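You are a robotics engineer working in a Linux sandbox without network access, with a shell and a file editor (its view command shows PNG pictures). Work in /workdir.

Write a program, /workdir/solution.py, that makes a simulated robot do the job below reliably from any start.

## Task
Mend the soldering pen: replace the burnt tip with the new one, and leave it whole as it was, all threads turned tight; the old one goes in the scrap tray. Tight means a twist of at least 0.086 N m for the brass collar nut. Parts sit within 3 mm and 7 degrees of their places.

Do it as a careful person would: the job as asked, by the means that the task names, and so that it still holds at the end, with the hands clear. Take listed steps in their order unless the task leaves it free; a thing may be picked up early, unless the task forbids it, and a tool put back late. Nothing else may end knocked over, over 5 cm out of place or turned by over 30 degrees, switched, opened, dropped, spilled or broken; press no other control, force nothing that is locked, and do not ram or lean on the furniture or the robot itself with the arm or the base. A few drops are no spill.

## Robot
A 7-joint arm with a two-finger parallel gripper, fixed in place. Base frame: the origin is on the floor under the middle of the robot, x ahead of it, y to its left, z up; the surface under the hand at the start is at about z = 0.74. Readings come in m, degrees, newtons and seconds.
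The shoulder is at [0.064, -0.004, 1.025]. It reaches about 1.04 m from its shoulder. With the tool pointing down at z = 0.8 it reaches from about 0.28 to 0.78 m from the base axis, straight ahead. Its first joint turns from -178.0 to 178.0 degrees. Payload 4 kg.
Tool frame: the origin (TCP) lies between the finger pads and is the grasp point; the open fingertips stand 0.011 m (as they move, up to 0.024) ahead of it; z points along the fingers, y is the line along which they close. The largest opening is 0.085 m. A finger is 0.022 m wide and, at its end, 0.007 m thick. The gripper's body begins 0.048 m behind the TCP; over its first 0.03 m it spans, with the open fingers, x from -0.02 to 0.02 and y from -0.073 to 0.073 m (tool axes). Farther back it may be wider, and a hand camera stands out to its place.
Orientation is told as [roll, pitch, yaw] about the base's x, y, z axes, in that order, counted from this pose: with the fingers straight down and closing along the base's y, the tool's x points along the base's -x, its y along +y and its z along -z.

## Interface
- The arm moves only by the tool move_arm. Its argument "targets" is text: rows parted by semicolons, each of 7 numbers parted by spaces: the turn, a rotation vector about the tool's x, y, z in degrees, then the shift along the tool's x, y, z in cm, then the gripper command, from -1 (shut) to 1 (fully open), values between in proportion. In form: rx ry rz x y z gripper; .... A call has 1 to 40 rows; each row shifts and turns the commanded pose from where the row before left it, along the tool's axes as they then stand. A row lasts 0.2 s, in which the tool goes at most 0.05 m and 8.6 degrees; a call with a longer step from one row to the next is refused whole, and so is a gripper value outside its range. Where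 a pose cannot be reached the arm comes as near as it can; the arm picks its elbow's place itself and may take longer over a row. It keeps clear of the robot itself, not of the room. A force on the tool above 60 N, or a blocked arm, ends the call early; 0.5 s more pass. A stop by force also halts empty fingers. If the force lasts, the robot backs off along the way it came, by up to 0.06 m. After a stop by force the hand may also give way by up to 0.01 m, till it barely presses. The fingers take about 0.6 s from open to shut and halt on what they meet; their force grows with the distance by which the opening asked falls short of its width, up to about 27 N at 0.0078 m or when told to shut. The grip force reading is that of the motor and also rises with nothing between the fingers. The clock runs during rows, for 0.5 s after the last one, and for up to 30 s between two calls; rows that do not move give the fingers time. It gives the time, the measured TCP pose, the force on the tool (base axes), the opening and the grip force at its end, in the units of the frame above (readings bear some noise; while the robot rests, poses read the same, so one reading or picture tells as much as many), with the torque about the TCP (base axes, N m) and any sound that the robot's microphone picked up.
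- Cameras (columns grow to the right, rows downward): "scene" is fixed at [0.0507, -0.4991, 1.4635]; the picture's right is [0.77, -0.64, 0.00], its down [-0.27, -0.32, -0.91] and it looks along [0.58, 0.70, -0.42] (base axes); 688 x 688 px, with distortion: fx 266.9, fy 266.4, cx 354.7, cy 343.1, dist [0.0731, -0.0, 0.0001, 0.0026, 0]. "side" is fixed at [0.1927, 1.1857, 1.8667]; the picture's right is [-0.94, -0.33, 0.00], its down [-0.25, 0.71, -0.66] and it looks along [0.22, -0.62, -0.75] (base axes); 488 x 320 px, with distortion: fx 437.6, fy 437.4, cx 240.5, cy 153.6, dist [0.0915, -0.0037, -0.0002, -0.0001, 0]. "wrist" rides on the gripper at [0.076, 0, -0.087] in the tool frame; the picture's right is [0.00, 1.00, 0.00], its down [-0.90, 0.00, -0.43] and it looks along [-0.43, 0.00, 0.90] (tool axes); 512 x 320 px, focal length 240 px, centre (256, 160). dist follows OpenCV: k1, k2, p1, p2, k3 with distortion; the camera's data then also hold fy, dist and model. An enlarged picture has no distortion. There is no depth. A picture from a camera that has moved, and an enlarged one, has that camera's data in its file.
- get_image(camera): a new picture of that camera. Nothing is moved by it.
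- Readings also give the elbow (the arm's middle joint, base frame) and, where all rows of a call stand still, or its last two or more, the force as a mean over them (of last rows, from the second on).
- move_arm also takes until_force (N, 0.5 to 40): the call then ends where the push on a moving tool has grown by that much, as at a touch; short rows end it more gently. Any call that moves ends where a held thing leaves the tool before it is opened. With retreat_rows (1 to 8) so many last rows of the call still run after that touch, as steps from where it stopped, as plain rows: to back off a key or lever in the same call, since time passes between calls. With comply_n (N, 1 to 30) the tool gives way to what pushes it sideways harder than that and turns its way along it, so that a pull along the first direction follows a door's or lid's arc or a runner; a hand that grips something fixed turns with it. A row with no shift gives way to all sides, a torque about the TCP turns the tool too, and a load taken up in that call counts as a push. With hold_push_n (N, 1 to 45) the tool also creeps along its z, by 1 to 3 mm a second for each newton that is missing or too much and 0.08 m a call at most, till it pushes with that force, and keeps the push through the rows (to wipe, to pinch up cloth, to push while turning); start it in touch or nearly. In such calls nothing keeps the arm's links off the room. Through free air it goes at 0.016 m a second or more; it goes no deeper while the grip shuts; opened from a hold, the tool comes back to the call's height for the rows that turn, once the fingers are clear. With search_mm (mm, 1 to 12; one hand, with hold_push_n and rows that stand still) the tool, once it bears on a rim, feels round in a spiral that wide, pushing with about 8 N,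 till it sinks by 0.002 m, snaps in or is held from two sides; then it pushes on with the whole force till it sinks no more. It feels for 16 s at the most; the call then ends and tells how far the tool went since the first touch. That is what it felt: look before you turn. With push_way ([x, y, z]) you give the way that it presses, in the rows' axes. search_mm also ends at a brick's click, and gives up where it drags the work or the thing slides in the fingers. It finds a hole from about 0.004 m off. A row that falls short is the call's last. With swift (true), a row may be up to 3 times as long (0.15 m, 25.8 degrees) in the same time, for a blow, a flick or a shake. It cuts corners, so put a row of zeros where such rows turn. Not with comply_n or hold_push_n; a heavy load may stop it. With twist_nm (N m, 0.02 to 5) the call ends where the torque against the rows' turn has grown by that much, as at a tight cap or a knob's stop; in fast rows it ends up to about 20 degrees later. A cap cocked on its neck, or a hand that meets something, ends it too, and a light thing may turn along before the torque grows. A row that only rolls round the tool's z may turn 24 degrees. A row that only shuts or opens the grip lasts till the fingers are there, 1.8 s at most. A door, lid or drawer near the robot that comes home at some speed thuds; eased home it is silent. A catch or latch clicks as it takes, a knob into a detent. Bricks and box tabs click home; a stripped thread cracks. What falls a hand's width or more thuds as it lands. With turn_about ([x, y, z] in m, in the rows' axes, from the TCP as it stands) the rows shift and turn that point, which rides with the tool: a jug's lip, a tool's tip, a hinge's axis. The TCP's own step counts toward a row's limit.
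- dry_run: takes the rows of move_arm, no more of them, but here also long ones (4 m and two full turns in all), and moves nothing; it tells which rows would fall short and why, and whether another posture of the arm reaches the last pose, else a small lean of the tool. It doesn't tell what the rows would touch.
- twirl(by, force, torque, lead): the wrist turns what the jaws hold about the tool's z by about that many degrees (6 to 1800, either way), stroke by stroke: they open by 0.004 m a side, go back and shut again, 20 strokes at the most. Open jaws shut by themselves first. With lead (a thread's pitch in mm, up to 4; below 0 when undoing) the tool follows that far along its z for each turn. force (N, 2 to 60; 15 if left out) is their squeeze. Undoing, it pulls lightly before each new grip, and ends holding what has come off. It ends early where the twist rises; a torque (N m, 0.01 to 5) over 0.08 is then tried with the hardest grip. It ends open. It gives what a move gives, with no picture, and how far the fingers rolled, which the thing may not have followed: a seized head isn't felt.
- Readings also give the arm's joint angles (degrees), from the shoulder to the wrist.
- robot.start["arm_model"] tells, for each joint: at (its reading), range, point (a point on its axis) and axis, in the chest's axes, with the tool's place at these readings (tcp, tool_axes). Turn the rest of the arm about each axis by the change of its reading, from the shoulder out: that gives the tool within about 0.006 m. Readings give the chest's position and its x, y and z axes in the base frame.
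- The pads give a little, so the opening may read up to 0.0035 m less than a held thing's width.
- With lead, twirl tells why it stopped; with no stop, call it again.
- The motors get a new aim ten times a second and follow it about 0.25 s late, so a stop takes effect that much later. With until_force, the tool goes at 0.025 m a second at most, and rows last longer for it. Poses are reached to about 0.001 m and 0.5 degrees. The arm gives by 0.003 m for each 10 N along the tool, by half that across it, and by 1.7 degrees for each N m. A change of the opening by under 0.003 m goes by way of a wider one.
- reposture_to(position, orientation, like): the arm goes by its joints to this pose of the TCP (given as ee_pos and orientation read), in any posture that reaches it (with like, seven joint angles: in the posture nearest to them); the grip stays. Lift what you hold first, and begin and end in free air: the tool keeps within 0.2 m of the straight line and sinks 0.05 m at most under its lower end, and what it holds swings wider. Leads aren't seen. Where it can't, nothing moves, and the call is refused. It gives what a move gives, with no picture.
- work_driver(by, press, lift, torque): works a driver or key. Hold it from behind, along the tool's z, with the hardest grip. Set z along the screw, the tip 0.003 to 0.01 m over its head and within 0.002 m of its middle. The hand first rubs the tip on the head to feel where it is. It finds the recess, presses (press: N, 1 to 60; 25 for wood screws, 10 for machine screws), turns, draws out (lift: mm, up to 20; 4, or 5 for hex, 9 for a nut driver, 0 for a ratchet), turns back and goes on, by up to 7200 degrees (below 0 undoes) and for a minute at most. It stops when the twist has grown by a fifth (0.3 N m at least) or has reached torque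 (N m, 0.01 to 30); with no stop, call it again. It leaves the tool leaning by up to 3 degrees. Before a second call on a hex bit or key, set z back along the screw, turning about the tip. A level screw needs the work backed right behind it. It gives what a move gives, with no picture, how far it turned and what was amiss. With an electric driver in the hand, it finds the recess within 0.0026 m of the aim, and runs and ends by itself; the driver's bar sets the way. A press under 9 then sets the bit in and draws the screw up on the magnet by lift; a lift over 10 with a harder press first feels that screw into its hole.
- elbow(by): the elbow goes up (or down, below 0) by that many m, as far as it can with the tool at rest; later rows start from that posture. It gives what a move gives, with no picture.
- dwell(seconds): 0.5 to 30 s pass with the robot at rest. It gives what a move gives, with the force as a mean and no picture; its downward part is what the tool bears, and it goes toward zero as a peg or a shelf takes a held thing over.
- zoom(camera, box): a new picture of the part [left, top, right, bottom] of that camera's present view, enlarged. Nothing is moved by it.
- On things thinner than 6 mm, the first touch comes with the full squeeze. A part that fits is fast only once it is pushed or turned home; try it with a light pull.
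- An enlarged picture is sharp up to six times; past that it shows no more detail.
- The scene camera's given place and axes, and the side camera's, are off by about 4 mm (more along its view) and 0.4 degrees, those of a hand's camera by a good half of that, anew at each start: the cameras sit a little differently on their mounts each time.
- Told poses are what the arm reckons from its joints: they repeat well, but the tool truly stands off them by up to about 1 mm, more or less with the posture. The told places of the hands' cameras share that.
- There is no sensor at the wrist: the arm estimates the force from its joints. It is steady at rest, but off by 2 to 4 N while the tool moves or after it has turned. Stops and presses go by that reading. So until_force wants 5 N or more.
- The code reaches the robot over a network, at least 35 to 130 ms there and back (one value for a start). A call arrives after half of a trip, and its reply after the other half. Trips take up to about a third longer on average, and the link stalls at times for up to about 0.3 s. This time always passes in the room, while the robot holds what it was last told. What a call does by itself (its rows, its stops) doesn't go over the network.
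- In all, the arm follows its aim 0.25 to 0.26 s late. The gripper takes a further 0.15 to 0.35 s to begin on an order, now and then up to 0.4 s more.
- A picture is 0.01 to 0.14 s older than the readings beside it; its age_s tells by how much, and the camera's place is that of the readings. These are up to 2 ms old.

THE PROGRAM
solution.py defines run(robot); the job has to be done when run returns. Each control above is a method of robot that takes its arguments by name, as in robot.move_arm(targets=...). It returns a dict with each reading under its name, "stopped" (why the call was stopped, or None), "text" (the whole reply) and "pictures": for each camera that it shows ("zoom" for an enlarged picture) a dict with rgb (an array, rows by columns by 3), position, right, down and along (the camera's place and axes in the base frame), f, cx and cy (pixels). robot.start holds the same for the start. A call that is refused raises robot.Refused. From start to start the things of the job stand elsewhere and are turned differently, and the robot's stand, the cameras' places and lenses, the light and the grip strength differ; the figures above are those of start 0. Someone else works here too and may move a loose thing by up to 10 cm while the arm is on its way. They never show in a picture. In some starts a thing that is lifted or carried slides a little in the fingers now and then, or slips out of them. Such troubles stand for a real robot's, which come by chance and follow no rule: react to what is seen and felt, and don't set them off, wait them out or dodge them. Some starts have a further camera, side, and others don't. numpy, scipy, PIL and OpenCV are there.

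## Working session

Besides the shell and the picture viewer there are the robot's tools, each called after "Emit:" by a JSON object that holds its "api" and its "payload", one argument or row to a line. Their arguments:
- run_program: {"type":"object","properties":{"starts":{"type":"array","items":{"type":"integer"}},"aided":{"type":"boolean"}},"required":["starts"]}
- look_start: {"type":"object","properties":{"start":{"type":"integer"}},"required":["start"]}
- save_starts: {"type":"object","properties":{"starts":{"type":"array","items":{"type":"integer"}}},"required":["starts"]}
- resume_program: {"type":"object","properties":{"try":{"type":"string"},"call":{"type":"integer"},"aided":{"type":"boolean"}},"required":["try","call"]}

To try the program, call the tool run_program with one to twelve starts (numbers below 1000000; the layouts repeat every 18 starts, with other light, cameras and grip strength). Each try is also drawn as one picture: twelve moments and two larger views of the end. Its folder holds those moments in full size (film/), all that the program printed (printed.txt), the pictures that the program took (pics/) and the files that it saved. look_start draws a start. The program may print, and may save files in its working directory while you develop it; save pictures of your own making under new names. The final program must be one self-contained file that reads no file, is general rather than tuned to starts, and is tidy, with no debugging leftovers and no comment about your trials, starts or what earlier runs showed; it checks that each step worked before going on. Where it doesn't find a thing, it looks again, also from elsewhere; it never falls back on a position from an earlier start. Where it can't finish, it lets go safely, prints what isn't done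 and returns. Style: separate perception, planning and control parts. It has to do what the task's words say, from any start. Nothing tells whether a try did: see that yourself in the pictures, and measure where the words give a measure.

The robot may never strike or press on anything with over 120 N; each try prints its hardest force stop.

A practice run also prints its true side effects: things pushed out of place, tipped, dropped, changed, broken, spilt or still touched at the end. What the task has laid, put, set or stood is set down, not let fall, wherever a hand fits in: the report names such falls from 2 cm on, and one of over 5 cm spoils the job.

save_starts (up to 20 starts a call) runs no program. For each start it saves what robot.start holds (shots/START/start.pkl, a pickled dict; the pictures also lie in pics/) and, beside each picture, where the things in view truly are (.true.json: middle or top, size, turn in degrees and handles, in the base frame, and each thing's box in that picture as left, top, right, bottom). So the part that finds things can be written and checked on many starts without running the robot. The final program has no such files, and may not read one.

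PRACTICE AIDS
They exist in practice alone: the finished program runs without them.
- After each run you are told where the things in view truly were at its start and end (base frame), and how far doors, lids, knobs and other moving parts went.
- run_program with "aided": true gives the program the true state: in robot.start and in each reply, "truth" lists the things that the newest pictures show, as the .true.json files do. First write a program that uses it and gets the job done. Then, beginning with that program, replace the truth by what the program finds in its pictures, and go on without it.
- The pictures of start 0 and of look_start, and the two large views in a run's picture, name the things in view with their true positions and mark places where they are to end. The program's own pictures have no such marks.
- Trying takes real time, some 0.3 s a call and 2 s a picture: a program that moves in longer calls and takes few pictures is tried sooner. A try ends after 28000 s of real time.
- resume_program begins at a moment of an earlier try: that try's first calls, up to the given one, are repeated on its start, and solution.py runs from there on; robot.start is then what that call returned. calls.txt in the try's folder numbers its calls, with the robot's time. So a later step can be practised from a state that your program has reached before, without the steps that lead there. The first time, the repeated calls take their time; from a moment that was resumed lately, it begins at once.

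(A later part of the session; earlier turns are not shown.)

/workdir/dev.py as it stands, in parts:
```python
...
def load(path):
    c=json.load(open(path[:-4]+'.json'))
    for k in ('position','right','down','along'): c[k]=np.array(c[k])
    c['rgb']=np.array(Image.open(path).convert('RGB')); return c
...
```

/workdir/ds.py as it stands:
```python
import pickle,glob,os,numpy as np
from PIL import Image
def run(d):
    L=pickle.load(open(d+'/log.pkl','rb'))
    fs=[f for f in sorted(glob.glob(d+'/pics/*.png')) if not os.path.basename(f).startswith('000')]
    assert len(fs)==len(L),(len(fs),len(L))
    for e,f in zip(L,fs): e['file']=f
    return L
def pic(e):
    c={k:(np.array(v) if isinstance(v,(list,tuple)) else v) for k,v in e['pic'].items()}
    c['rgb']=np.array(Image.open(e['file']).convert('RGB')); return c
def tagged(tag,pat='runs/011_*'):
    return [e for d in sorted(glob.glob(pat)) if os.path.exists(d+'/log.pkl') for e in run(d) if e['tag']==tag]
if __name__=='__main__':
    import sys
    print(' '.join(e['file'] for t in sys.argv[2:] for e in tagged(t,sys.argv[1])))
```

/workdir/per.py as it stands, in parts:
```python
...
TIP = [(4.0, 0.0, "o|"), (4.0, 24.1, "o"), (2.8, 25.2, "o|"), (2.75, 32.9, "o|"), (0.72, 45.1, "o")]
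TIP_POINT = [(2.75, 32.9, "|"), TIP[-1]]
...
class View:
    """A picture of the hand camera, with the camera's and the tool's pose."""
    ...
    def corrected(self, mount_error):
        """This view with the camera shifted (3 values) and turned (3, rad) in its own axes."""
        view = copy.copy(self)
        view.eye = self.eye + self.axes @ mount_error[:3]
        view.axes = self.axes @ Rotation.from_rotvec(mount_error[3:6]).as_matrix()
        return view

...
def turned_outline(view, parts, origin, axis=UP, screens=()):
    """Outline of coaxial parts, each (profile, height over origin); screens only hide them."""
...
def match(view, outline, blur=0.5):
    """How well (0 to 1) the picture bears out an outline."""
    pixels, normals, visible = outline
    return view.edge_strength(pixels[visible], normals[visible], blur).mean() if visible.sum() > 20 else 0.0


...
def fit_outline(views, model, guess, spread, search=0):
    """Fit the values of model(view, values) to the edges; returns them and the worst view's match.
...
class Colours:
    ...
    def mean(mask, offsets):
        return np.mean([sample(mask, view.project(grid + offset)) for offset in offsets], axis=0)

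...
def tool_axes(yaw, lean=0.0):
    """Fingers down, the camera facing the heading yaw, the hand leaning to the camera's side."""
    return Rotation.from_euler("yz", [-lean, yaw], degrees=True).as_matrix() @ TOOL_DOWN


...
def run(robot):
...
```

View /tmp/m.png

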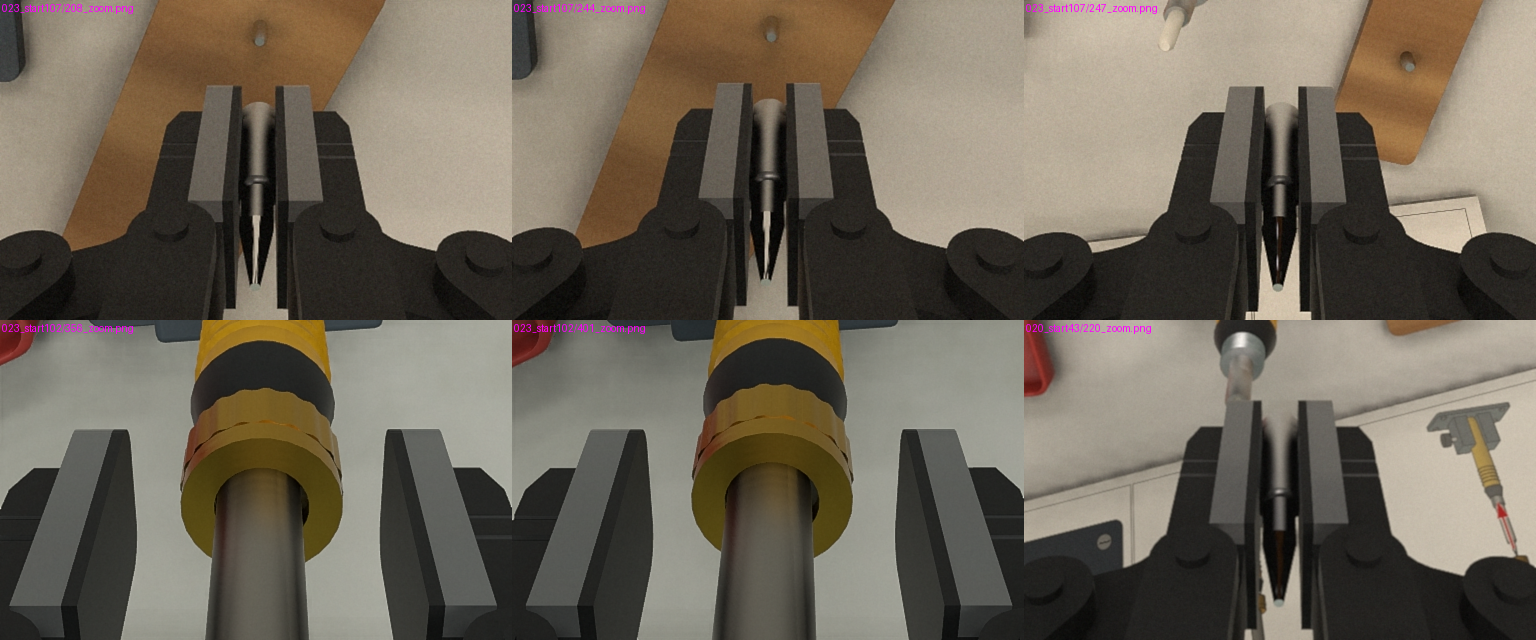

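```bash
cd /workdir && cat > t6.py <<'E'
import sys,re,glob,pickle,os
from per import *
import ds
def mount(d):
    t=open(d+'/log.txt').read()
    m=re.findall(r'calibrate_on_pen \(\(\[(.*?)\]\), \(\[(.*?)\]',t)
    if not m: return None,None
    return [np.array([float(x) for x in g.split(',')]) for g in m[-1]]
def items(pat,end):
    for d in sorted(glob.glob(pat)):
        if not os.path.exists(d+'/log.pkl'): continue
        me,seat=mount(d)
        if me is None: continue
        for e in ds.run(d):
            if e['tag'].endswith(end): yield e,View(ds.pic(e)).corrected(me),seat
def hangs(pat):
    for e,v,_ in items(pat,'hang'):
        p=np.array(e['r']['ee_pos']); w=e['r']['grip_width']
        if w<0.007: continue
        n='bar' if w>0.009 else min(('old','new'),key=lambda n:np.linalg.norm(p-e['T'][n][0]))
        yield e,v,n,p[2]-e['T'][n][0][2]+(0.026 if n=='bar' else 0.0223)
E
cat > t7.py <<'E'
from t6 import *
import per
def scan(view, model, heights,n,blur,win):
    rough = np.array([match(view, model(view, (height, 0, 0)), blur=blur) for height in heights])
    peaks = [index for index in np.argsort(-rough) if rough[index] == rough[max(index - win, 0):index + win+1].max()]
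    fits = [fit_outline([view], model, (heights[index], 0, 0), (0.003, 0.0003, 0.0003)) for index in peaks[:n]]
    return [(values[0], quality) for values, quality in fits]
tops={'cone':TIP_POINT,'flank':[(2.75,32.9,'|'),(0.72,45.1,'')],'neck':TIP[2:],'conerim':[(2.8, 25.2, ""),(2.75,32.9,'o|'),(0.72,45.1,'o')]}
R=[]
for e,v,n,true in hangs(sys.argv[1]):
    if n=='bar': continue
    r={}
    for k,top in tops.items():
        def model(view, values):
            foot = view.tcp + view.tool_axes @ [*values[1:], values[0]]
            return turned_outline(view, [(top, 0.0)], foot, -view.tool_axes[:, 2])
        r[k]=scan(v,model,0.0265+np.arange(-0.008,0.036,0.0005),8,1.3,4)
    R.append((e['file'],n,true,r))
pickle.dump(R,open(sys.argv[2],'wb'))
E
export OMP_NUM_THREADS=1 OPENBLAS_NUM_THREADS=1; (python3 t7.py 'runs/01[69]_*' /tmp/h1.pkl & python3 t7.py 'runs/02[023]_*' /tmp/h2.pkl; wait); cat > t8.py <<'E'
import pickle,numpy as np
R=pickle.load(open('/tmp/h1.pkl','rb'))+pickle.load(open('/tmp/h2.pkl','rb'))
print(len(R))
for k in R[0][3]:
  for part in ('old','new'):
    for n in (4,8):
        good=[];marg=[];err=[]
        for f,p,t,r in R:
            if p!=part: continue
            F=r[k][:n]
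            g=[(q-8*h,q,h) for h,q in F if abs(h-t)<0.003]; b=[q-8*h for h,q in F if abs(h-t)>=0.003]
            if not g: marg.append(-9); continue
            good.append(max(g)[1]); marg.append(max(g)[0]-max(b+[-1])); err.append(max(g)[2]-t)
        print(k,part,n,'q',np.round(np.sort(good)[:4],2),'margin',np.round(np.sort(marg)[:6],2),'err %.2f %.2f'%(np.mean(err)*1e3,np.std(err)*1e3))
E
python3 t8.py; for d in runs/01[69]_* runs/02[03]_*; do echo $d $(grep measure_nut_rise $d/log.txt | sed 's/[(),]/ /g' | awk '{printf "%.2f/%.2f ",$3*1000,$4}'); done
```

```text
289
cone old 4 q [0.76 0.79 0.79 0.79] margin [0.36 0.37 0.39 0.4  0.42 0.43] err 0.37 0.65
cone old 8 q [0.76 0.79 0.79 0.79] margin [0.36 0.37 0.39 0.4  0.42 0.43] err 0.37 0.65
cone new 4 q [0.58 0.64 0.64 0.67] margin [-0.06  0.04  0.07  0.09  0.09  0.1 ] err 0.25 0.80
cone new 8 q [0.58 0.64 0.64 0.67] margin [-0.06  0.04  0.07  0.09  0.09  0.1 ] err 0.25 0.80
flank old 4 q [] margin [-9 -9 -9 -9 -9 -9] err nan nan
flank old 8 q [0. 0. 0. 0.] margin [-9. -9. -9. -9. -9. -9.] err -1.73 0.82
flank new 4 q [] margin [-9 -9 -9 -9 -9 -9] err nan nan
flank new 8 q [0. 0. 0. 0.] margin [-9. -9. -9. -9. -9. -9.] err -1.69 0.79
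neck old 4 q [0.53 0.54 0.54 0.54] margin [0.04 0.06 0.07 0.08 0.09 0.1 ] err 0.39 0.65
neck old 8 q [0.53 0.54 0.54 0.54] margin [0.04 0.06 0.07 0.08 0.09 0.1 ] err 0.39 0.65
neck new 4 q [0.5  0.52 0.52 0.53] margin [0.04 0.04 0.07 0.07 0.07 0.08] err 0.19 0.79
neck new 8 q [0.5  0.52 0.52 0.53] margin [0.04 0.04 0.04 0.07 0.07 0.07] err 0.19 0.79
conerim old 4 q [0.63 0.65 0.65 0.65] margin [0.17 0.25 0.26 0.27 0.3  0.31] err 0.38 0.65
conerim old 8 q [0.63 0.65 0.65 0.65] margin [0.17 0.25 0.26 0.27 0.3  0.31] err 0.38 0.65
conerim new 4 q [0.51 0.57 0.57 0.59] margin [0.12 0.12 0.18 0.21 0.21 0.23] err 0.20 0.79
conerim new 8 q [0.51 0.57 0.57 0.59] margin [0.12 0.12 0.18 0.21 0.21 0.23] err 0.20 0.79
runs/016_start0 0.22/0.96 3.74/0.97 6.23/0.96 6.18/0.97 2.68/0.96 0.63/0.96 0.23/0.96
runs/016_start1 0.76/0.98 4.05/0.97 6.42/0.97 6.19/0.96 6.43/0.97 6.38/0.97 6.10/0.97 6.37/0.98 6.48/0.98 3.36/0.98 0.89/0.98 0.58/0.98
runs/016_start10 -0.45/0.92 2.97/0.93 6.19/0.97 5.87/0.96 2.72/0.96 -0.23/0.94 -0.19/0.95
runs/016_start11 0.43/0.97 3.72/0.96 6.18/0.96 2.93/0.95 0.73/0.96 0.21/0.96
runs/016_start12 0.48/0.98 3.81/0.98 6.58/0.96 3.07/0.97 0.70/0.97 0.44/0.97
runs/016_start13 0.41/0.96 3.69/0.97 6.10/0.96 3.29/0.97 0.50/0.96 0.30/0.97
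runs/016_start17 0.16/0.98 3.23/0.97 6.18/0.94 2.79/0.97 0.23/0.97 -0.32/0.95
runs/016_start2 0.29/0.96 3.49/0.94 6.08/0.96 6.16/0.95 6.21/0.95 2.79/0.95 0.43/0.96 0.31/0.96
runs/016_start3 0.48/0.98 3.73/0.97 6.12/0.97 3.02/0.97 0.69/0.96 0.40/0.97
runs/016_start4 0.03/0.97 3.43/0.97 6.52/0.94 6.01/0.96 6.12/0.96 6.19/0.95 6.00/0.96
runs/016_start7 0.33/0.94 3.32/0.94 6.46/0.93 6.30/0.94 2.86/0.95 0.66/0.95 0.18/0.94
runs/016_start9 0.23/0.94 3.67/0.95 6.22/0.94 6.22/0.92 2.90/0.95 0.23/0.94 0.27/0.94
runs/019_start14 0.68/0.97 3.74/0.97 6.41/0.97 3.36/0.96 0.58/0.97 0.42/0.97
runs/019_start15 0.33/0.97 3.45/0.97 6.25/0.96 2.97/0.96 0.51/0.96 0.27/0.97
runs/019_start16 0.25/0.95 3.34/0.95 6.12/0.94 2.78/0.95 0.68/0.95 0.20/0.93
runs/019_start18 0.40/0.97 3.87/0.97 6.48/0.96 3.09/0.97 0.38/0.96 0.47/0.97
runs/019_start19 0.12/0.98 3.71/0.98 6.19/0.97 2.57/0.95 0.26/0.97 0.06/0.98
runs/019_start20 0.36/0.97 3.72/0.96 6.27/0.96 3.29/0.97 0.44/0.96 0.56/0.96
runs/019_start21 0.74/0.98 4.20/0.98 6.87/0.96 6.81/0.97 6.82/0.97 3.66/0.97 0.91/0.97 0.92/0.97
runs/019_start23 0.40/0.97 3.71/0.98 6.19/0.96 3.45/0.97 0.52/0.96 0.59/0.97
runs/019_start24 0.28/0.95 3.57/0.94 5.95/0.92 2.66/0.95 0.33/0.95 0.16/0.94
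runs/019_start26 0.23/0.98 3.64/0.98 6.29/0.98 3.09/0.98 0.36/0.98 0.06/0.97
runs/019_start31 0.10/0.96 3.97/0.97 6.58/0.96 6.24/0.96 3.29/0.96 0.54/0.96 0.51/0.96
runs/019_start4 0.06/0.97 3.28/0.97 5.92/0.96 2.73/0.97 -0.11/0.95 0.02/0.97
runs/020_start16 0.05/0.95 3.31/0.95 6.13/0.96 2.71/0.95 0.20/0.96 -0.09/0.95
runs/020_start21 0.64/0.98 4.14/0.98 6.73/0.98 3.73/0.97 0.86/0.98 0.94/0.97
runs/020_start25 0.43/0.94 3.82/0.95
runs/020_start27 0.30/0.98 3.77/0.96 6.18/0.95 3.07/0.96 0.53/0.97 0.48/0.96
runs/020_start28 0.22/0.98 3.43/0.98 6.15/0.98 3.13/0.98 0.44/0.98 0.24/0.98
runs/020_start29 0.37/0.98 3.75/0.97 6.35/0.96 2.97/0.97 0.25/0.98 0.25/0.97
runs/020_start30 -0.14/0.97 3.37/0.97 6.13/0.97 2.87/0.96 0.21/0.96 0.10/0.97
runs/020_start35 0.33/0.98 3.84/0.98 6.28/0.98 3.36/0.97 0.36/0.97 0.60/0.97
runs/020_start36 0.34/0.97 3.63/0.96 6.33/0.96 3.16/0.96 0.35/0.97 0.50/0.96
runs/020_start37
runs/020_start42 0.12/0.97 3.40/0.97 6.03/0.97 2.94/0.96 0.22/0.96 -0.02/0.97
runs/020_start43 0.39/0.94 3.86/0.95 6.42/0.95 3.14/0.94 0.57/0.93 0.53/0.94
runs/023_start100 0.35/0.98 3.82/0.97 6.44/0.97 3.25/0.97 0.48/0.98 0.60/0.98
runs/023_start101 0.42/0.98 3.65/0.96 6.31/0.95 3.08/0.97 0.47/0.97 0.35/0.97
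runs/023_start102 0.13/0.98 2.57/0.92 5.78/0.90 5.99/0.97 2.46/0.96 -0.05/0.94 -1.82/0.80
runs/023_start103 0.51/0.97 4.02/0.97 6.51/0.98 3.35/0.96 0.63/0.97 0.65/0.96
runs/023_start104 0.21/0.98 3.34/0.97 6.09/0.95 2.74/0.97 0.34/0.98 0.09/0.97
runs/023_start105 0.18/0.97 3.52/0.97 6.25/0.96 2.95/0.97 0.14/0.97 0.11/0.97
runs/023_start106 0.22/0.97 3.85/0.97 6.13/0.97 3.22/0.97 0.45/0.96 0.46/0.96
runs/023_start107 0.37/0.98 3.97/0.98 6.41/0.97 2.94/0.98 0.79/0.97 0.37/0.98
runs/023_start25 0.50/0.94 3.85/0.95 6.50/0.94 3.37/0.93 0.49/0.92 0.62/0.92
runs/023_start30 -0.07/0.97 3.33/0.97 6.20/0.95 2.69/0.97 -0.29/0.95 -0.34/0.95
runs/023_start37 0.35/0.97 3.57/0.98 6.01/0.97 2.68/0.97 0.56/0.97 0.07/0.98
runs/023_start43 0.36/0.93 3.61/0.93 6.40/0.93 3.09/0.94 0.28/0.94 0.28/0.94
numpy/_core/fromnumeric.py:3860: RuntimeWarning: Mean of empty slice.
  return _methods._mean(a, axis=axis, dtype=dtype,
numpy/_core/_methods.py:144: RuntimeWarning: invalid value encountered in scalar divide
  ret = ret.dtype.type(ret / rcount)
numpy/_core/_methods.py:222: RuntimeWarning: Degrees of freedom <= 0 for slice
  ret = _var(a, axis=axis, dtype=dtype, out=out, ddof=ddof,
numpy/_core/_methods.py:180: RuntimeWarning: invalid value encountered in divide
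  arrmean = um.true_divide(arrmean, div, out=arrmean,
numpy/_core/_methods.py:214: RuntimeWarning: invalid value encountered in scalar divide
  ret = ret.dtype.type(ret / rcount)
```

```bash
cd /workdir && cat src/a_head.py src/b_per.py
```

```text
"""Replace the burnt tip of a soldering pen that stands upright in a clamp.

The collar nut is undone, the barrel is lifted off with the nut hanging on its
flange and stood on the bench, the burnt tip goes into the scrap tray, the new
tip onto the heater pin, the barrel back over it, and the nut is turned tight.

Lengths are in metres and angles in degrees unless a name or comment says otherwise.
"""
import copy
from collections import namedtuple
from contextlib import suppress

import cv2
import numpy as np
from scipy.spatial.transform import Rotation

# ----------------------------------------------------------------------------
# The robot and the equipment
# ----------------------------------------------------------------------------

UP = np.array([0.0, 0.0, 1.0])
TOOL_DOWN = np.diag([-1.0, 1.0, -1.0])
CAMERA_PLACE = np.array([0.0758, 0.0, -0.0866])     # in the tool frame
CAMERA_AXES = np.array([[0, 1, 0], [-0.9027, 0, -0.4303], [-0.4303, 0, 0.9027]]).T
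FULL_OPENING = 0.085
WORK_OPENING = 0.034
FULL_SQUEEZE = 0.0078           # shortfall of the opening that gives the hardest grip
FINGER_LENGTH = 0.0235          # from the TCP to the ends of nearly shut fingers
BENCH_HEIGHT = 0.74             # nominal; measured again on the pen

# Turned parts from their foot upward, in mm: (radius, height, edges), where the
# edges to look for are "o", the rim at this height, and "|", the flank above it.
HANDLE = [(11.4, -45.0, "o"), (8.6, -34.0, ""), (7.5, -33.6, "o"), (7.5, -24.2, "")]
NUT = [(11.1, 0.0, "o"), (10.7, 10.5, ""), (10.75, 12.9, "o")]
BARREL = [(5.7, 0.0, "|"), (5.6, 49.0, ""), (5.45, 51.3, "o"), (3.17, 51.35, "o")]
BARREL_MOUTH = BARREL[1:]
TIP = [(4.0, 0.0, "o|"), (4.0, 24.1, "o"), (2.8, 25.2, "o|"), (2.75, 32.9, "o|"), (0.72, 45.1, "o")]
TIP_POINT = [(2.75, 32.9, "|"), TIP[-1]]

# Heights on the pen count from the seat, the step on which the tip stands.
SEAT_OVER_BENCH = 0.160
NUT_FOOT = -0.031
BARREL_FOOT = -0.024
PIN_TOP = 0.019
TIP_LENGTH = 0.045
NUT_SAG = 0.007                 # how far the nut hangs below a lifted barrel's foot
NUT_WIDTH = 0.0206
PITCH = 0.001
THREAD_LENGTH = 0.006
TIGHT_TORQUE = 0.086            # N m
SLIP_LEVER = 0.01               # twist at which the pads slip round the nut, per newton of squeeze

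REST_SIZE, REST_TOP, TIP_PEG, PEG_HEIGHT = (0.19, 0.056), 0.010, 0.070, 0.012
TRAY_SIZE, TRAY_FLOOR, TRAY_RIM = (0.13, 0.10), 0.004, 0.018


def unit(vector):
    vector = np.asarray(vector, float)
    return vector / np.linalg.norm(vector, axis=-1, keepdims=True)


def level(angle):
    """The horizontal unit vector with this heading."""
    return np.array([np.cos(np.radians(angle)), np.sin(np.radians(angle)), 0.0])


def heading(vector):
    return np.degrees(np.arctan2(vector[1], vector[0]))


def at_height(point, z):
    return np.array([point[0], point[1], z])


def apart(first, second):
    """Distance in the ground plan."""
    return np.linalg.norm(np.asarray(first)[..., :2] - np.asarray(second)[..., :2], axis=-1)


# ----------------------------------------------------------------------------
# Perception
# ----------------------------------------------------------------------------

Outline = namedtuple("Outline", "pixels normals visible")
Board = namedtuple("Board", "centre angle score")
MOUNT_SPREAD = (0.003, 0.003, 0.006, 0.003, 0.003, 0.003)   # m and rad, in the camera's axes


class View:
    """A picture of the hand camera, with the camera's and the tool's pose."""

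    def __init__(self, picture):
        self.rgb = np.asarray(picture["rgb"], np.float32)
        self.tone = cv2.GaussianBlur(np.sqrt(self.rgb + 8), (0, 0), 1.0)
        self.eye = np.array(picture["position"], float)
        axes = np.transpose([picture[name] for name in ("right", "down", "along")])
        self.axes = Rotation.from_matrix(axes).as_matrix()
        self.focal = picture["f"]
        self.centre = np.array([picture["cx"], picture["cy"]]) - 0.5
        self.tool_axes = self.axes @ CAMERA_AXES.T
        self.tcp = self.eye - self.tool_axes @ CAMERA_PLACE
        self.gradients = {}

    def corrected(self, mount_error):
        """This view with the camera shifted (3 values) and turned (3, rad) in its own axes."""
        view = copy.copy(self)
        view.eye = self.eye + self.axes @ mount_error[:3]
        view.axes = self.axes @ Rotation.from_rotvec(mount_error[3:6]).as_matrix()
        return view

    def project(self, points):
        local = (np.asarray(points) - self.eye) @ self.axes
        return self.centre + self.focal * local[..., :2] / np.maximum(local[..., 2:], 1e-3)

    def outline(self, points, tangents, visible=True):
        pixels = self.project(points)
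        along = unit(self.project(points + 1e-4 * tangents) - pixels)
        inside = ((pixels > 3) & (pixels < np.array(self.rgb.shape[1::-1]) - 4)).all(1)
        return Outline(pixels, along[:, ::-1] * [-1, 1], inside & visible)

    def edge_strength(self, pixels, normals, blur):
        """How clearly (0 to 1) an edge runs across each normal."""
        if blur not in self.gradients:
            tone = cv2.GaussianBlur(self.tone, (0, 0), blur)
            self.gradients[blur] = [cv2.Sobel(tone, -1, *way, scale=1 / 8) for way in ((1, 0), (0, 1))]
        gx, gy = (sample(gradient, pixels) for gradient in self.gradients[blur])
        nx, ny = normals[:, :1], normals[:, 1:]
        across = np.linalg.norm(gx * nx + gy * ny, axis=-1)
        along = np.linalg.norm(gx * ny - gy * nx, axis=-1)
        return np.tanh(np.maximum(across - 1.5 * along, 0) / 0.25)

    def edge_offsets(self, pixels, normals, reach):
        """Distance along each normal to the best edge within reach, and its weight."""
        steps = np.arange(-reach - 1, reach + 1.1, 0.5)
        line = sample(self.tone, pixels[:, None] + steps[:, None] * normals[:, None], cv2.BORDER_REPLICATE)
        slope = np.linalg.norm(line[:, 2:] - line[:, :-2], axis=-1)
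        before, peak, after, steps = slope[:, :-2], slope[:, 1:-1], slope[:, 2:], steps[2:-2]
        merit = ((peak >= before) & (peak > after)) * np.sqrt(peak) * np.exp(-0.5 * (steps / reach) ** 2)
        best = np.arange(len(merit)), merit.argmax(1)
        before, peak, after = before[best], peak[best], after[best]
        refinement = np.clip((before - after) / np.minimum(before - 2 * peak + after, -1e-6), -1, 1)
        return steps[best[1]] + refinement / 4, (merit[best] > 0) * ramp(peak, 0.08, 0.4)


def sample(image, pixels, border=cv2.BORDER_CONSTANT):
    grid = pixels.reshape(len(pixels), -1, 2).astype(np.float32)
    values = cv2.remap(image, grid, None, cv2.INTER_LINEAR, borderMode=border)
    return values.reshape(*pixels.shape[:-1], *image.shape[2:])


def ramp(value, zero, one):
    return np.clip((value - zero) / (one - zero), 0, 1)


def profile_edges(profile, eye):
    """Edge points and tangents of a turned part about z, seen from eye = (x, 0, z)."""
    points, tangents = [], []
    for (radius, height, edges), above in zip(profile, profile[1:] + [None]):
        if "o" in edges:
            angle = np.linspace(0, 2 * np.pi, int(8 * radius) + 10, endpoint=False)
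            points.append(np.c_[radius * np.cos(angle), radius * np.sin(angle), height + 0 * angle])
            tangents.append(np.c_[-np.sin(angle), np.cos(angle), 0 * angle])
        if "|" in edges:
            taper = (above[0] - radius) / (above[1] - height)
            cos = np.clip((radius + taper * (eye[2] - height)) / eye[0], -0.99, 0.99)
            share = np.linspace(0.08, 0.92, int((above[1] - height) / 1.6) + 2)[:, None]
            for sin in np.sqrt(1 - cos ** 2) * np.array([-1, 1]):
                low, high = (np.array([r * cos, r * sin, z]) for r, z in ((radius, height), above[:2]))
                points.append(low + share * (high - low))
                tangents.append(unit(high - low) + 0 * share)
    return np.vstack(points), np.vstack(tangents)


def turned_outline(view, parts, origin, axis=UP, screens=()):
    """Outline of coaxial parts, each (profile, height over origin); screens only hide them."""
    height = (view.eye - origin) @ axis
    front = view.eye - origin - height * axis
    frame = np.array([unit(front), np.cross(axis, unit(front)), axis])
    eye = 1000 * np.array([np.linalg.norm(front), 0, height])
    edges = [profile_edges(profile, eye - 1000 * lift * UP) for profile, lift in parts]
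    points = np.vstack([edge[0] + 1000 * lift * UP for edge, (_, lift) in zip(edges, parts)])
    tangents = np.vstack([edge[1] for edge in edges])
    sight = points[:, None] + unit(eye - points)[:, None] * np.arange(0.7, 60, 0.7)[:, None]
    off_axis = np.hypot(sight[..., 0], sight[..., 1])
    visible = np.ones(len(points), bool)
    for profile, lift in (*parts, *screens):
        radii, heights, _ = zip(*profile)
        solid = np.interp(sight[..., 2] - 1000 * lift, heights, radii, left=0, right=0)
        visible &= (off_axis > solid - 0.05).all(1)
    return view.outline(origin + points @ frame / 1000, tangents @ frame, visible)


def pads_outline(view):
    """Outline of the plates behind the finger pads, at the working opening."""
    inner, outer, back, front = 0.0187, 0.0238, -0.0141, 0.0199
    lengthwise = [(y, z, 0, 1) for y in (inner, outer) for z in np.linspace(back, front, 16)[1:-1]]
    crosswise = [(y, z, 1, 0) for z in (back, front) for y in np.linspace(inner, outer, 12)[2:-2]]
    rows = np.array([(0.011, side * y, z, 0, dy, dz) for y, z, dy, dz in lengthwise + crosswise for side in (-1, 1)])
    return view.outline(view.tcp + rows[:, :3] @ view.tool_axes.T, rows[:, 3:] @ view.tool_axes.T)


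def match(view, outline, blur=0.5):
    """How well (0 to 1) the picture bears out an outline."""
    pixels, normals, visible = outline
    return view.edge_strength(pixels[visible], normals[visible], blur).mean() if visible.sum() > 20 else 0.0


def best_shift(view, outline, reach):
    """The shift within reach (pixels) that lays an outline on the picture's edges."""
    pixels, normals, visible = outline
    if not visible.any():
        return np.zeros(2)
    steps = np.arange(-reach, reach + 1, 2.0)
    shifts = np.stack(np.meshgrid(steps, steps), -1).reshape(-1, 2)
    return shifts[view.edge_strength(pixels[visible] + shifts[:, None], normals[visible], 1.3).mean(1).argmax()]


def fit_outline(views, model, guess, spread, search=0):
    """Fit the values of model(view, values) to the edges; returns them and the worst view's match.

    spread is how far each value may plausibly be from its guess; search is the
    reach, in pixels, of a coarse search that comes first.
    """
    guess, spread = np.array(guess, float), np.array(spread, float)
    values = guess.copy()
    for reach in [None] * bool(search) + [5, 4, 3, 2.5, 2.5]:
        rows, errors = [np.eye(len(values))], [(guess - values) / spread]
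        for view in views:
            pixels, normals, visible = outline = model(view, values)
            if reach is None:
                offsets, weights = normals @ best_shift(view, outline, search), 1.0
            else:
                offsets, weights = view.edge_offsets(pixels, normals, reach)
                weights = weights / np.hypot(1, 2 * offsets / reach)
            weights = 0.2 * weights * visible
            slopes = [100 * ((model(view, values + step).pixels - pixels) * normals).sum(1)
                      for step in np.diag(spread / 100)]
            rows.append(weights[:, None] * np.transpose(slopes))
            errors.append(weights * offsets)
        values += spread * np.linalg.lstsq(np.vstack(rows), np.concatenate(errors), rcond=None)[0]
    return values, min(match(view, model(view, values)) for view in views)


def whole_pen(nut_rise=0.0):
    return [(HANDLE, 0.0), (NUT, NUT_FOOT + nut_rise), (BARREL, BARREL_FOOT), (TIP, 0.0)]


def calibrate_on_pads(view):
    """The camera's mounting error from an uncorrected view of the fingers, and the match."""
    def model(view, values):
        return pads_outline(view.corrected(values))

    guesses = [(0, 0, along, 0, 0, 0) for along in np.arange(-0.015, 0.016, 0.003)]
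    return max((fit_outline([view], model, guess, MOUNT_SPREAD, search=44) for guess in guesses),
               key=lambda fit: fit[1])


def calibrate_on_pen(pads_view, pen_views, mount_error, seat):
    """A better mounting error and the pen's seat from uncorrected views all round it, and the match."""
    def model(view, values):
        if view is pads_view:
            return pads_outline(view.corrected(values))
        return turned_outline(view.corrected(values), whole_pen(), values[6:])

    values, quality = fit_outline([pads_view, *pen_views], model, [*mount_error, *seat],
                                  [*MOUNT_SPREAD, 0.01, 0.01, 0.01], search=44)
    return values[:6], values[6:], quality


def locate_upright(view, parts, guess, search, screens=()):
    """Where upright parts stand, at the height of the guess and within search of it; and the match."""
    def model(view, xy):
        return turned_outline(view, parts, at_height(xy, guess[2]), screens=screens)

    reach = search * view.focal / np.linalg.norm(view.eye - guess)
    xy, quality = fit_outline([view], model, guess[:2], [0.02, 0.02], reach)
    return at_height(xy, guess[2]), quality


def scan_height(view, model, heights):
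    """Fits (height, match) of model(view, (height, x, y)), from the likeliest of these heights."""
    rough = np.array([match(view, model(view, (height, 0, 0)), blur=1.3) for height in heights])
    peaks = [index for index in np.argsort(-rough) if rough[index] == rough[max(index - 4, 0):index + 5].max()]
    fits = [fit_outline([view], model, (heights[index], 0, 0), (0.003, 0.0003, 0.0003)) for index in peaks[:4]]
    return [(values[0], quality) for values, quality in fits]


def measure_nut_rise(view, seat):
    """How far the nut stands above its tight place, and the match."""
    def model(view, values):
        parts = whole_pen(values[0])
        return turned_outline(view, parts[:2], seat + [*values[1:], 0], screens=parts[2:])

    return max(scan_height(view, model, np.arange(-0.001, 0.012, 0.0005)), key=lambda fit: fit[1])


def measure_hang(view, top, expected):
    """How far the foot of a held part is ahead of the TCP, going by the outline of its top; and the match.

    Reflections on the part's body can look like its top, so of two like fits the upper one counts.
    """
    def model(view, values):
        foot = view.tcp + view.tool_axes @ [*values[1:], values[0]]
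        return turned_outline(view, [(top, 0.0)], foot, -view.tool_axes[:, 2])

    fits = scan_height(view, model, expected + np.arange(-0.008, 0.036, 0.0005))
    return max(fits, key=lambda fit: fit[1] - 8 * fit[0])


class Colours:
    """Soft masks of the materials in a wide view, judged against the white of the bench."""

    def __init__(self, view):
        pixels = view.rgb[::4, ::4].reshape(-1, 3) + 1
        pale = pixels[pixels.min(1) >= min(0.7, np.median(pixels.min(1) / pixels.max(1))) * pixels.max(1)]
        white = np.median(pale[pale.sum(1) >= np.percentile(pale.sum(1), 60)], axis=0)
        relative = cv2.GaussianBlur(view.rgb + 1, (0, 0), 0.7) / white
        light = relative.mean(2)
        green, blue = relative[..., 1] / relative[..., 0], relative[..., 2] / relative[..., 0]
        slope = np.hypot(cv2.Sobel(light, -1, 1, 0), cv2.Sobel(light, -1, 0, 1)) / 8
        self.red = ramp(green, 0.66, 0.56) * ramp(blue, 0.75, 0.62)
        self.yellow = ramp(blue, 0.52, 0.38) * ramp(green, 0.52, 0.62)
        self.wood = ramp(blue, 0.3, 0.4) * ramp(blue, 0.8, 0.68) * ramp(green, 0.58, 0.66)
        self.dark = ramp(light, 0.62, 0.48) * ramp(blue, 0.65, 0.8)
        self.bench = ((abs(blue - 1) < 0.12) & (light > 0.62) & (slope < 0.035)).astype(np.float32)


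def ground_grid(centre, half, cell, angle=0.0):
    """A square grid of points at the height of centre; its first index runs along the heading angle."""
    steps = np.arange(-half, half + cell / 2, cell)
    return centre + steps[:, None, None] * level(angle) + steps[None, :, None] * level(angle + 90)


def pen_likeness(view, grid):
    """For each bench point, how much the view shows a slim yellow handle on a dark clamp there."""
    colours = Colours(view)
    across = np.cross(UP, unit((view.eye - grid) * [1, 1, 0] + 1e-9))

    def mean(mask, offsets):
        return np.mean([sample(mask, view.project(grid + offset)) for offset in offsets], axis=0)

    heights = [z * UP for z in (0.05, 0.06, 0.07, 0.08, 0.09, 0.125)]
    handle = mean(colours.yellow, [z + side * across for z in heights for side in (-0.005, 0.005)])
    beside = mean(colours.yellow, [z + side * across for z in heights for side in (-0.02, 0.02)])
    clamp = mean(colours.dark, [0.028 * level(angle) for angle in range(0, 360, 30)])
    around = mean(colours.dark, [0.07 * level(angle) for angle in range(0, 360, 30)])
    return np.maximum(handle - beside, 0) * np.maximum(clamp - around, 0)


def find_pen(views, near):
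    """The likeliest seat of a pen within 0.6 m of a point, or None."""
    grid = ground_grid(at_height(near, BENCH_HEIGHT), 0.6, 0.004)
    likeness = np.mean([pen_likeness(view, grid) for view in views], axis=0)
    if likeness.max() < 0.15:
        return None
    return grid[np.unravel_index(likeness.argmax(), likeness.shape)] + SEAT_OVER_BENCH * UP


def find_board(view, mask, size, near):
    """The rectangle of this size, at the height of near, that best fills a mask and ends with it."""
    def best_at(centre, half, cell, angle):
        grid = ground_grid(centre, half, cell, angle)
        plan = sample(mask, view.project(grid))
        inner = [2 * round(length / cell / 2 - 0.5) + 1 for length in size[::-1]]
        outer = [count + 2 * round(0.012 / cell) for count in inner]
        within, total = (cv2.boxFilter(plan, -1, tuple(box), normalize=False, borderType=cv2.BORDER_REPLICATE)
                         for box in (inner, outer))
        score = within / np.prod(inner) - 1.5 * (total - within) / (np.prod(outer) - np.prod(inner))
        return Board(grid[np.unravel_index(score.argmax(), score.shape)], angle, score.max())

    rough = max((best_at(near, 0.45, 0.004, angle) for angle in range(0, 180, 6)), key=lambda board: board.score)
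    return max((best_at(rough.centre, 0.14, 0.001, rough.angle + turn) for turn in range(-5, 6)),
               key=lambda board: board.score)


def covers(board, size, points):
    """Whether a board of this size lies under these points."""
    along, across = (abs((points - board.centre) @ level(board.angle + turn)) for turn in (0, 90))
    return (along < size[0] / 2) & (across < size[1] / 2)


def find_tray(view, bench):
    tray = find_board(view, Colours(view).red, TRAY_SIZE, at_height(view.tcp, bench + TRAY_RIM))
    return tray if tray.score > 0.5 else None


def find_rest(view, bench):
    rest = find_board(view, Colours(view).wood, REST_SIZE, at_height(view.tcp, bench + REST_TOP))
    return rest if rest.score > 0.5 else None


def find_brass_spots(view, near):
    """The few bench points round near that look most like the nut, the likeliest first."""
    colours, grid = Colours(view), ground_grid(near, 0.15, 0.002)
    plan = sample(np.maximum(colours.yellow, colours.wood), view.project(grid + NUT_SAG * UP))
    spot = cv2.GaussianBlur(plan, (0, 0), 3) - 3 * cv2.GaussianBlur(plan, (0, 0), 12)
    peaks = (spot == cv2.dilate(spot, np.ones((15, 15)))) & (spot > 0.15)
    return grid[peaks][np.argsort(-spot[peaks])[:4]]


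def free_room(view, grid):
    """For each point of a bench grid, the distance to the nearest spot that is not bare bench."""
    bare = np.pad(sample(Colours(view).bench, view.project(grid)) > 0.5, 1)
    return cv2.distanceTransform(bare.astype(np.uint8), cv2.DIST_L2, 5)[1:-1, 1:-1] * apart(grid[0, 0], grid[0, 1])


def find_scrapped_tip(view, bench):
    """The middle of a black thing as large as a tip on the tray's floor, or None."""
    tray = find_tray(view, bench)
    if tray is None:
        return None
    floor = ground_grid(at_height(tray.centre, bench + TRAY_FLOOR), TRAY_SIZE[0] / 2, 0.001, tray.angle)
    black = covers(tray, TRAY_SIZE, floor) & (sample(Colours(view).dark, view.project(floor)) > 0.2)
    return floor[black].mean(0) if 40 < black.sum() < 600 else None
```

```bash
cd /workdir && cat src/c_plan.py src/d_ctl.py
```

```text
# ----------------------------------------------------------------------------
# Planning
# ----------------------------------------------------------------------------

def tool_axes(yaw, lean=0.0):
    """Fingers down, the camera facing the heading yaw, the hand leaning to the camera's side."""
    return Rotation.from_euler("yz", [-lean, yaw], degrees=True).as_matrix() @ TOOL_DOWN


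def home_yaw(point):
    """The yaw that leaves the wrist most of its range for clockwise turns over a point."""
    return heading(point) - 38


class Reach:
    """Where the arm can hold the tool pointing down."""

    NEAREST = 0.36              # to the shoulder's axis; any nearer, and the upper arm swings over it

    def __init__(self, start):
        joints = np.array(start["arm_model"]["point"])
        self.shoulder = start["chest position"] + at_height(joints[0], joints[1, 2])
        self.length = np.linalg.norm(joints[3] - joints[1]) + np.linalg.norm(joints[5] - joints[3]) - 0.002
        self.hand = np.linalg.norm(start["arm_model"]["tcp"] - joints[5])

    def ceiling(self, points):
        rise = np.sqrt(np.maximum(self.length ** 2 - apart(points, self.shoulder) ** 2, 0))
        return self.shoulder[2] + rise - self.hand

    def drawn_in(self, point):
        """The point, moved level along its bearing until it is in easy reach."""
        farthest = np.sqrt((self.length - 0.02) ** 2 - (point[2] + self.hand - self.shoulder[2]) ** 2)
        radius = np.clip(apart(point, self.shoulder), self.NEAREST, farthest)
        return at_height(self.shoulder + radius * level(heading(point - self.shoulder)), point[2])

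    def working_posture(self, point):
        """Rough joint angles for the hand over a point, with the elbow up and every joint far from its ends."""
        return [heading(point - self.shoulder), 15, 0, 80, 0, 85, 140]

    def crossing(self, start, goal, height):
        """Points from over start to over goal, no lower than this height as far as the arm reaches."""
        points = np.linspace(start, goal, int(apart(start, goal) / 0.03) + 2)
        points[:, 2] = np.maximum(points[:, 2], np.minimum(height, self.ceiling(points)))
        return points


def clear_yaw(point, posts):
    """The yaw nearest to home at which a lowered hand keeps clear of these upright things."""
    def merit(yaw):
        discs = [(point, 0.045), (point - 0.076 * level(yaw), 0.045),
                 (point + 0.045 * level(yaw + 90), 0.025), (point - 0.045 * level(yaw + 90), 0.025)]
        clearance = min(apart(centre, post) - radius for centre, radius in discs for post in posts)
        return min(clearance, 0.05) - 1e-4 * (home_yaw(point) - yaw)

    return max(home_yaw(point) - np.arange(0, 111, 5), key=merit)


def lookouts(centre, height):
    """Places from which to look for something: first over the centre, then round it."""
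    yield at_height(centre, height)
    for radius in (0.15, 0.35):
        for bearing in (90, -90, 180):
            yield at_height(centre + radius * level(heading(centre) + bearing), height)


def choose_parking(grid, room, seat, reach, keep_clear):
    """A bare spot on the bench near the pen, on the robot's side of it; or None."""
    from_pen = apart(grid, seat)
    allowed = ((room > 0.03) & (from_pen > 0.1) & ((grid - seat) @ level(home_yaw(seat)) < 0)
               & (reach.ceiling(grid) > seat[2] + 0.12) & (apart(grid, reach.shoulder) > reach.NEAREST))
    merit = np.minimum(room, 0.06) - 0.2 * from_pen
    for point in keep_clear:
        merit += 0.5 * np.minimum(apart(grid, point), 0.12)
    if not allowed.any():
        return None
    return grid[allowed][merit[allowed].argmax()]


# ----------------------------------------------------------------------------
# Control
# ----------------------------------------------------------------------------

class Setback(Exception):
    """A step did not work."""


class Slipped(Setback):
    """The held part is no longer in the fingers."""


class Stuck(Setback):
    """The held part resists being lifted."""


class Arm:
    """Moves the tool by poses in the base frame and keeps track of the commanded pose."""

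    def __init__(self, robot):
        self.robot, self.reading = robot, robot.start
        self.aim, self.aim_axes = self.position, self.axes
        self.opening = FULL_OPENING

    @property
    def position(self):
        return np.array(self.reading["ee_pos"])

    @property
    def axes(self):
        return Rotation.from_euler("xyz", self.reading["orientation"], degrees=True).as_matrix() @ TOOL_DOWN

    @property
    def yaw(self):
        return heading(self.aim_axes[:, 1]) - 90

    @property
    def width(self):
        return self.reading["grip_width"]

    @property
    def squeeze(self):
        return self.reading["grip_force"]

    def rows_to(self, position, axes, step, turn=8.0):
        """Rows of at most this step and turn from the aim to a pose, which becomes the aim."""
        shift = position - self.aim
        rotation = Rotation.from_matrix(self.aim_axes.T @ axes).as_rotvec(degrees=True)
        count = int(np.ceil(max(np.linalg.norm(shift) / step, np.linalg.norm(rotation) / turn, 1) - 1e-6))
        rows = []
        for index in range(count):
            frame = self.aim_axes @ Rotation.from_rotvec(rotation * index / count, degrees=True).as_matrix()
            rows.append([*rotation / count, *100 * shift @ frame / count])
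        self.aim, self.aim_axes = np.array(position), axes
        return rows

    def send(self, rows, touch=None):
        """Run rows; returns whether they ended early at a push of touch newtons."""
        limits = {"until_force": touch} if touch else {}
        grip = 2 * self.opening / FULL_OPENING - 1
        for first in range(0, len(rows), 40):
            targets = "; ".join(" ".join(f"{value:.4f}" for value in (*row, grip)) for row in rows[first:first + 40])
            try:
                self.reading = self.robot.move_arm(targets=targets, **limits)
                stopped = self.reading["stopped"] or next((key for key in self.reading if "out of reach" in key), None)
            except self.robot.Refused:
                stopped = "the call was refused"
            if stopped:
                self.aim, self.aim_axes = self.position, self.axes
                if "left the tool" in stopped:
                    raise Slipped("the part slipped out of the fingers")
                if touch and "force" in stopped:
                    return True
                raise Setback(f"the arm did not get there ({stopped})")
        return False

    def move(self, position, axes=None, step=0.04, touch=None, trim=False):
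        """Go straight to a pose; with trim, also take out most of the present tracking error."""
        axes = self.aim_axes if axes is None else axes
        if trim:
            self.aim = self.aim + 0.7 * (self.position - self.aim)
            error = Rotation.from_matrix(self.aim_axes.T @ self.axes).as_rotvec()
            self.aim_axes = self.aim_axes @ Rotation.from_rotvec(0.5 * error).as_matrix()
        return self.send(self.rows_to(position, axes, step), touch)

    def follow(self, poses, step):
        """Go through poses in one call; a pose given twice makes a sharp corner."""
        self.send([row for position, axes in poses for row in self.rows_to(position, axes, step)])

    def roll(self, angle, sink=0.0):
        """Turn clockwise (seen from above) about the tool's axis while sinking along it."""
        count = int(np.ceil(abs(angle) / 20))
        self.aim = self.aim + sink * self.aim_axes[:, 2]
        self.aim_axes = self.aim_axes @ Rotation.from_euler("z", angle, degrees=True).as_matrix()
        self.send([[0, 0, angle / count, 0, 0, 100 * sink / count]] * count)

    def set_opening(self, opening):
        if opening != self.opening:
            self.opening = opening
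            self.send([[0] * 6])

    def settle(self):
        self.reading = self.robot.dwell(seconds=0.5)

    def take_posture(self, position, yaw, joints):
        """Swing through free air to a fingers-down pose, in the posture nearest to these joint angles."""
        with suppress(self.robot.Refused):
            self.reading = self.robot.reposture_to(position=position.tolist(), orientation=[0.0, 0.0, float(yaw)],
                                                   like=[float(angle) for angle in joints])
            self.aim, self.aim_axes = self.position, self.axes

    def raise_elbow(self):
        """Undo the swing of the elbow that quick rolls of the wrist bring."""
        self.reading = self.robot.elbow(by=0.3)


class Eyes:
    """Takes pictures with the hand camera, corrected for the way it sits on its mount."""

    def __init__(self, robot, arm):
        self.robot, self.arm = robot, arm
        self.first = View(robot.start["pictures"]["wrist"])
        self.mount_error = np.zeros(6)

    def wide(self):
        return View(self.robot.get_image(camera="wrist")["pictures"]["wrist"]).corrected(self.mount_error)

    def uncorrected_close_up(self, point, size):
        """An enlarged view, size high at the distance of the point on which it is centred."""
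        self.arm.settle()
        local = ((point - self.arm.position) @ self.arm.axes - CAMERA_PLACE) @ CAMERA_AXES - self.mount_error[:3]
        frame = np.array(self.first.rgb.shape[1::-1])
        half = frame / 2 * np.clip(self.first.focal * size / abs(local[2]) / frame[1], 1 / 6, 1)
        middle = np.clip(self.first.centre + self.first.focal * local[:2] / local[2], half, frame - half)
        box = [int(round(value)) for value in (*(middle - half), *(middle + half))]
        return View(self.robot.zoom(camera="wrist", box=box)["pictures"]["zoom"])

    def close_up(self, point, size):
        return self.uncorrected_close_up(point, size).corrected(self.mount_error)
```

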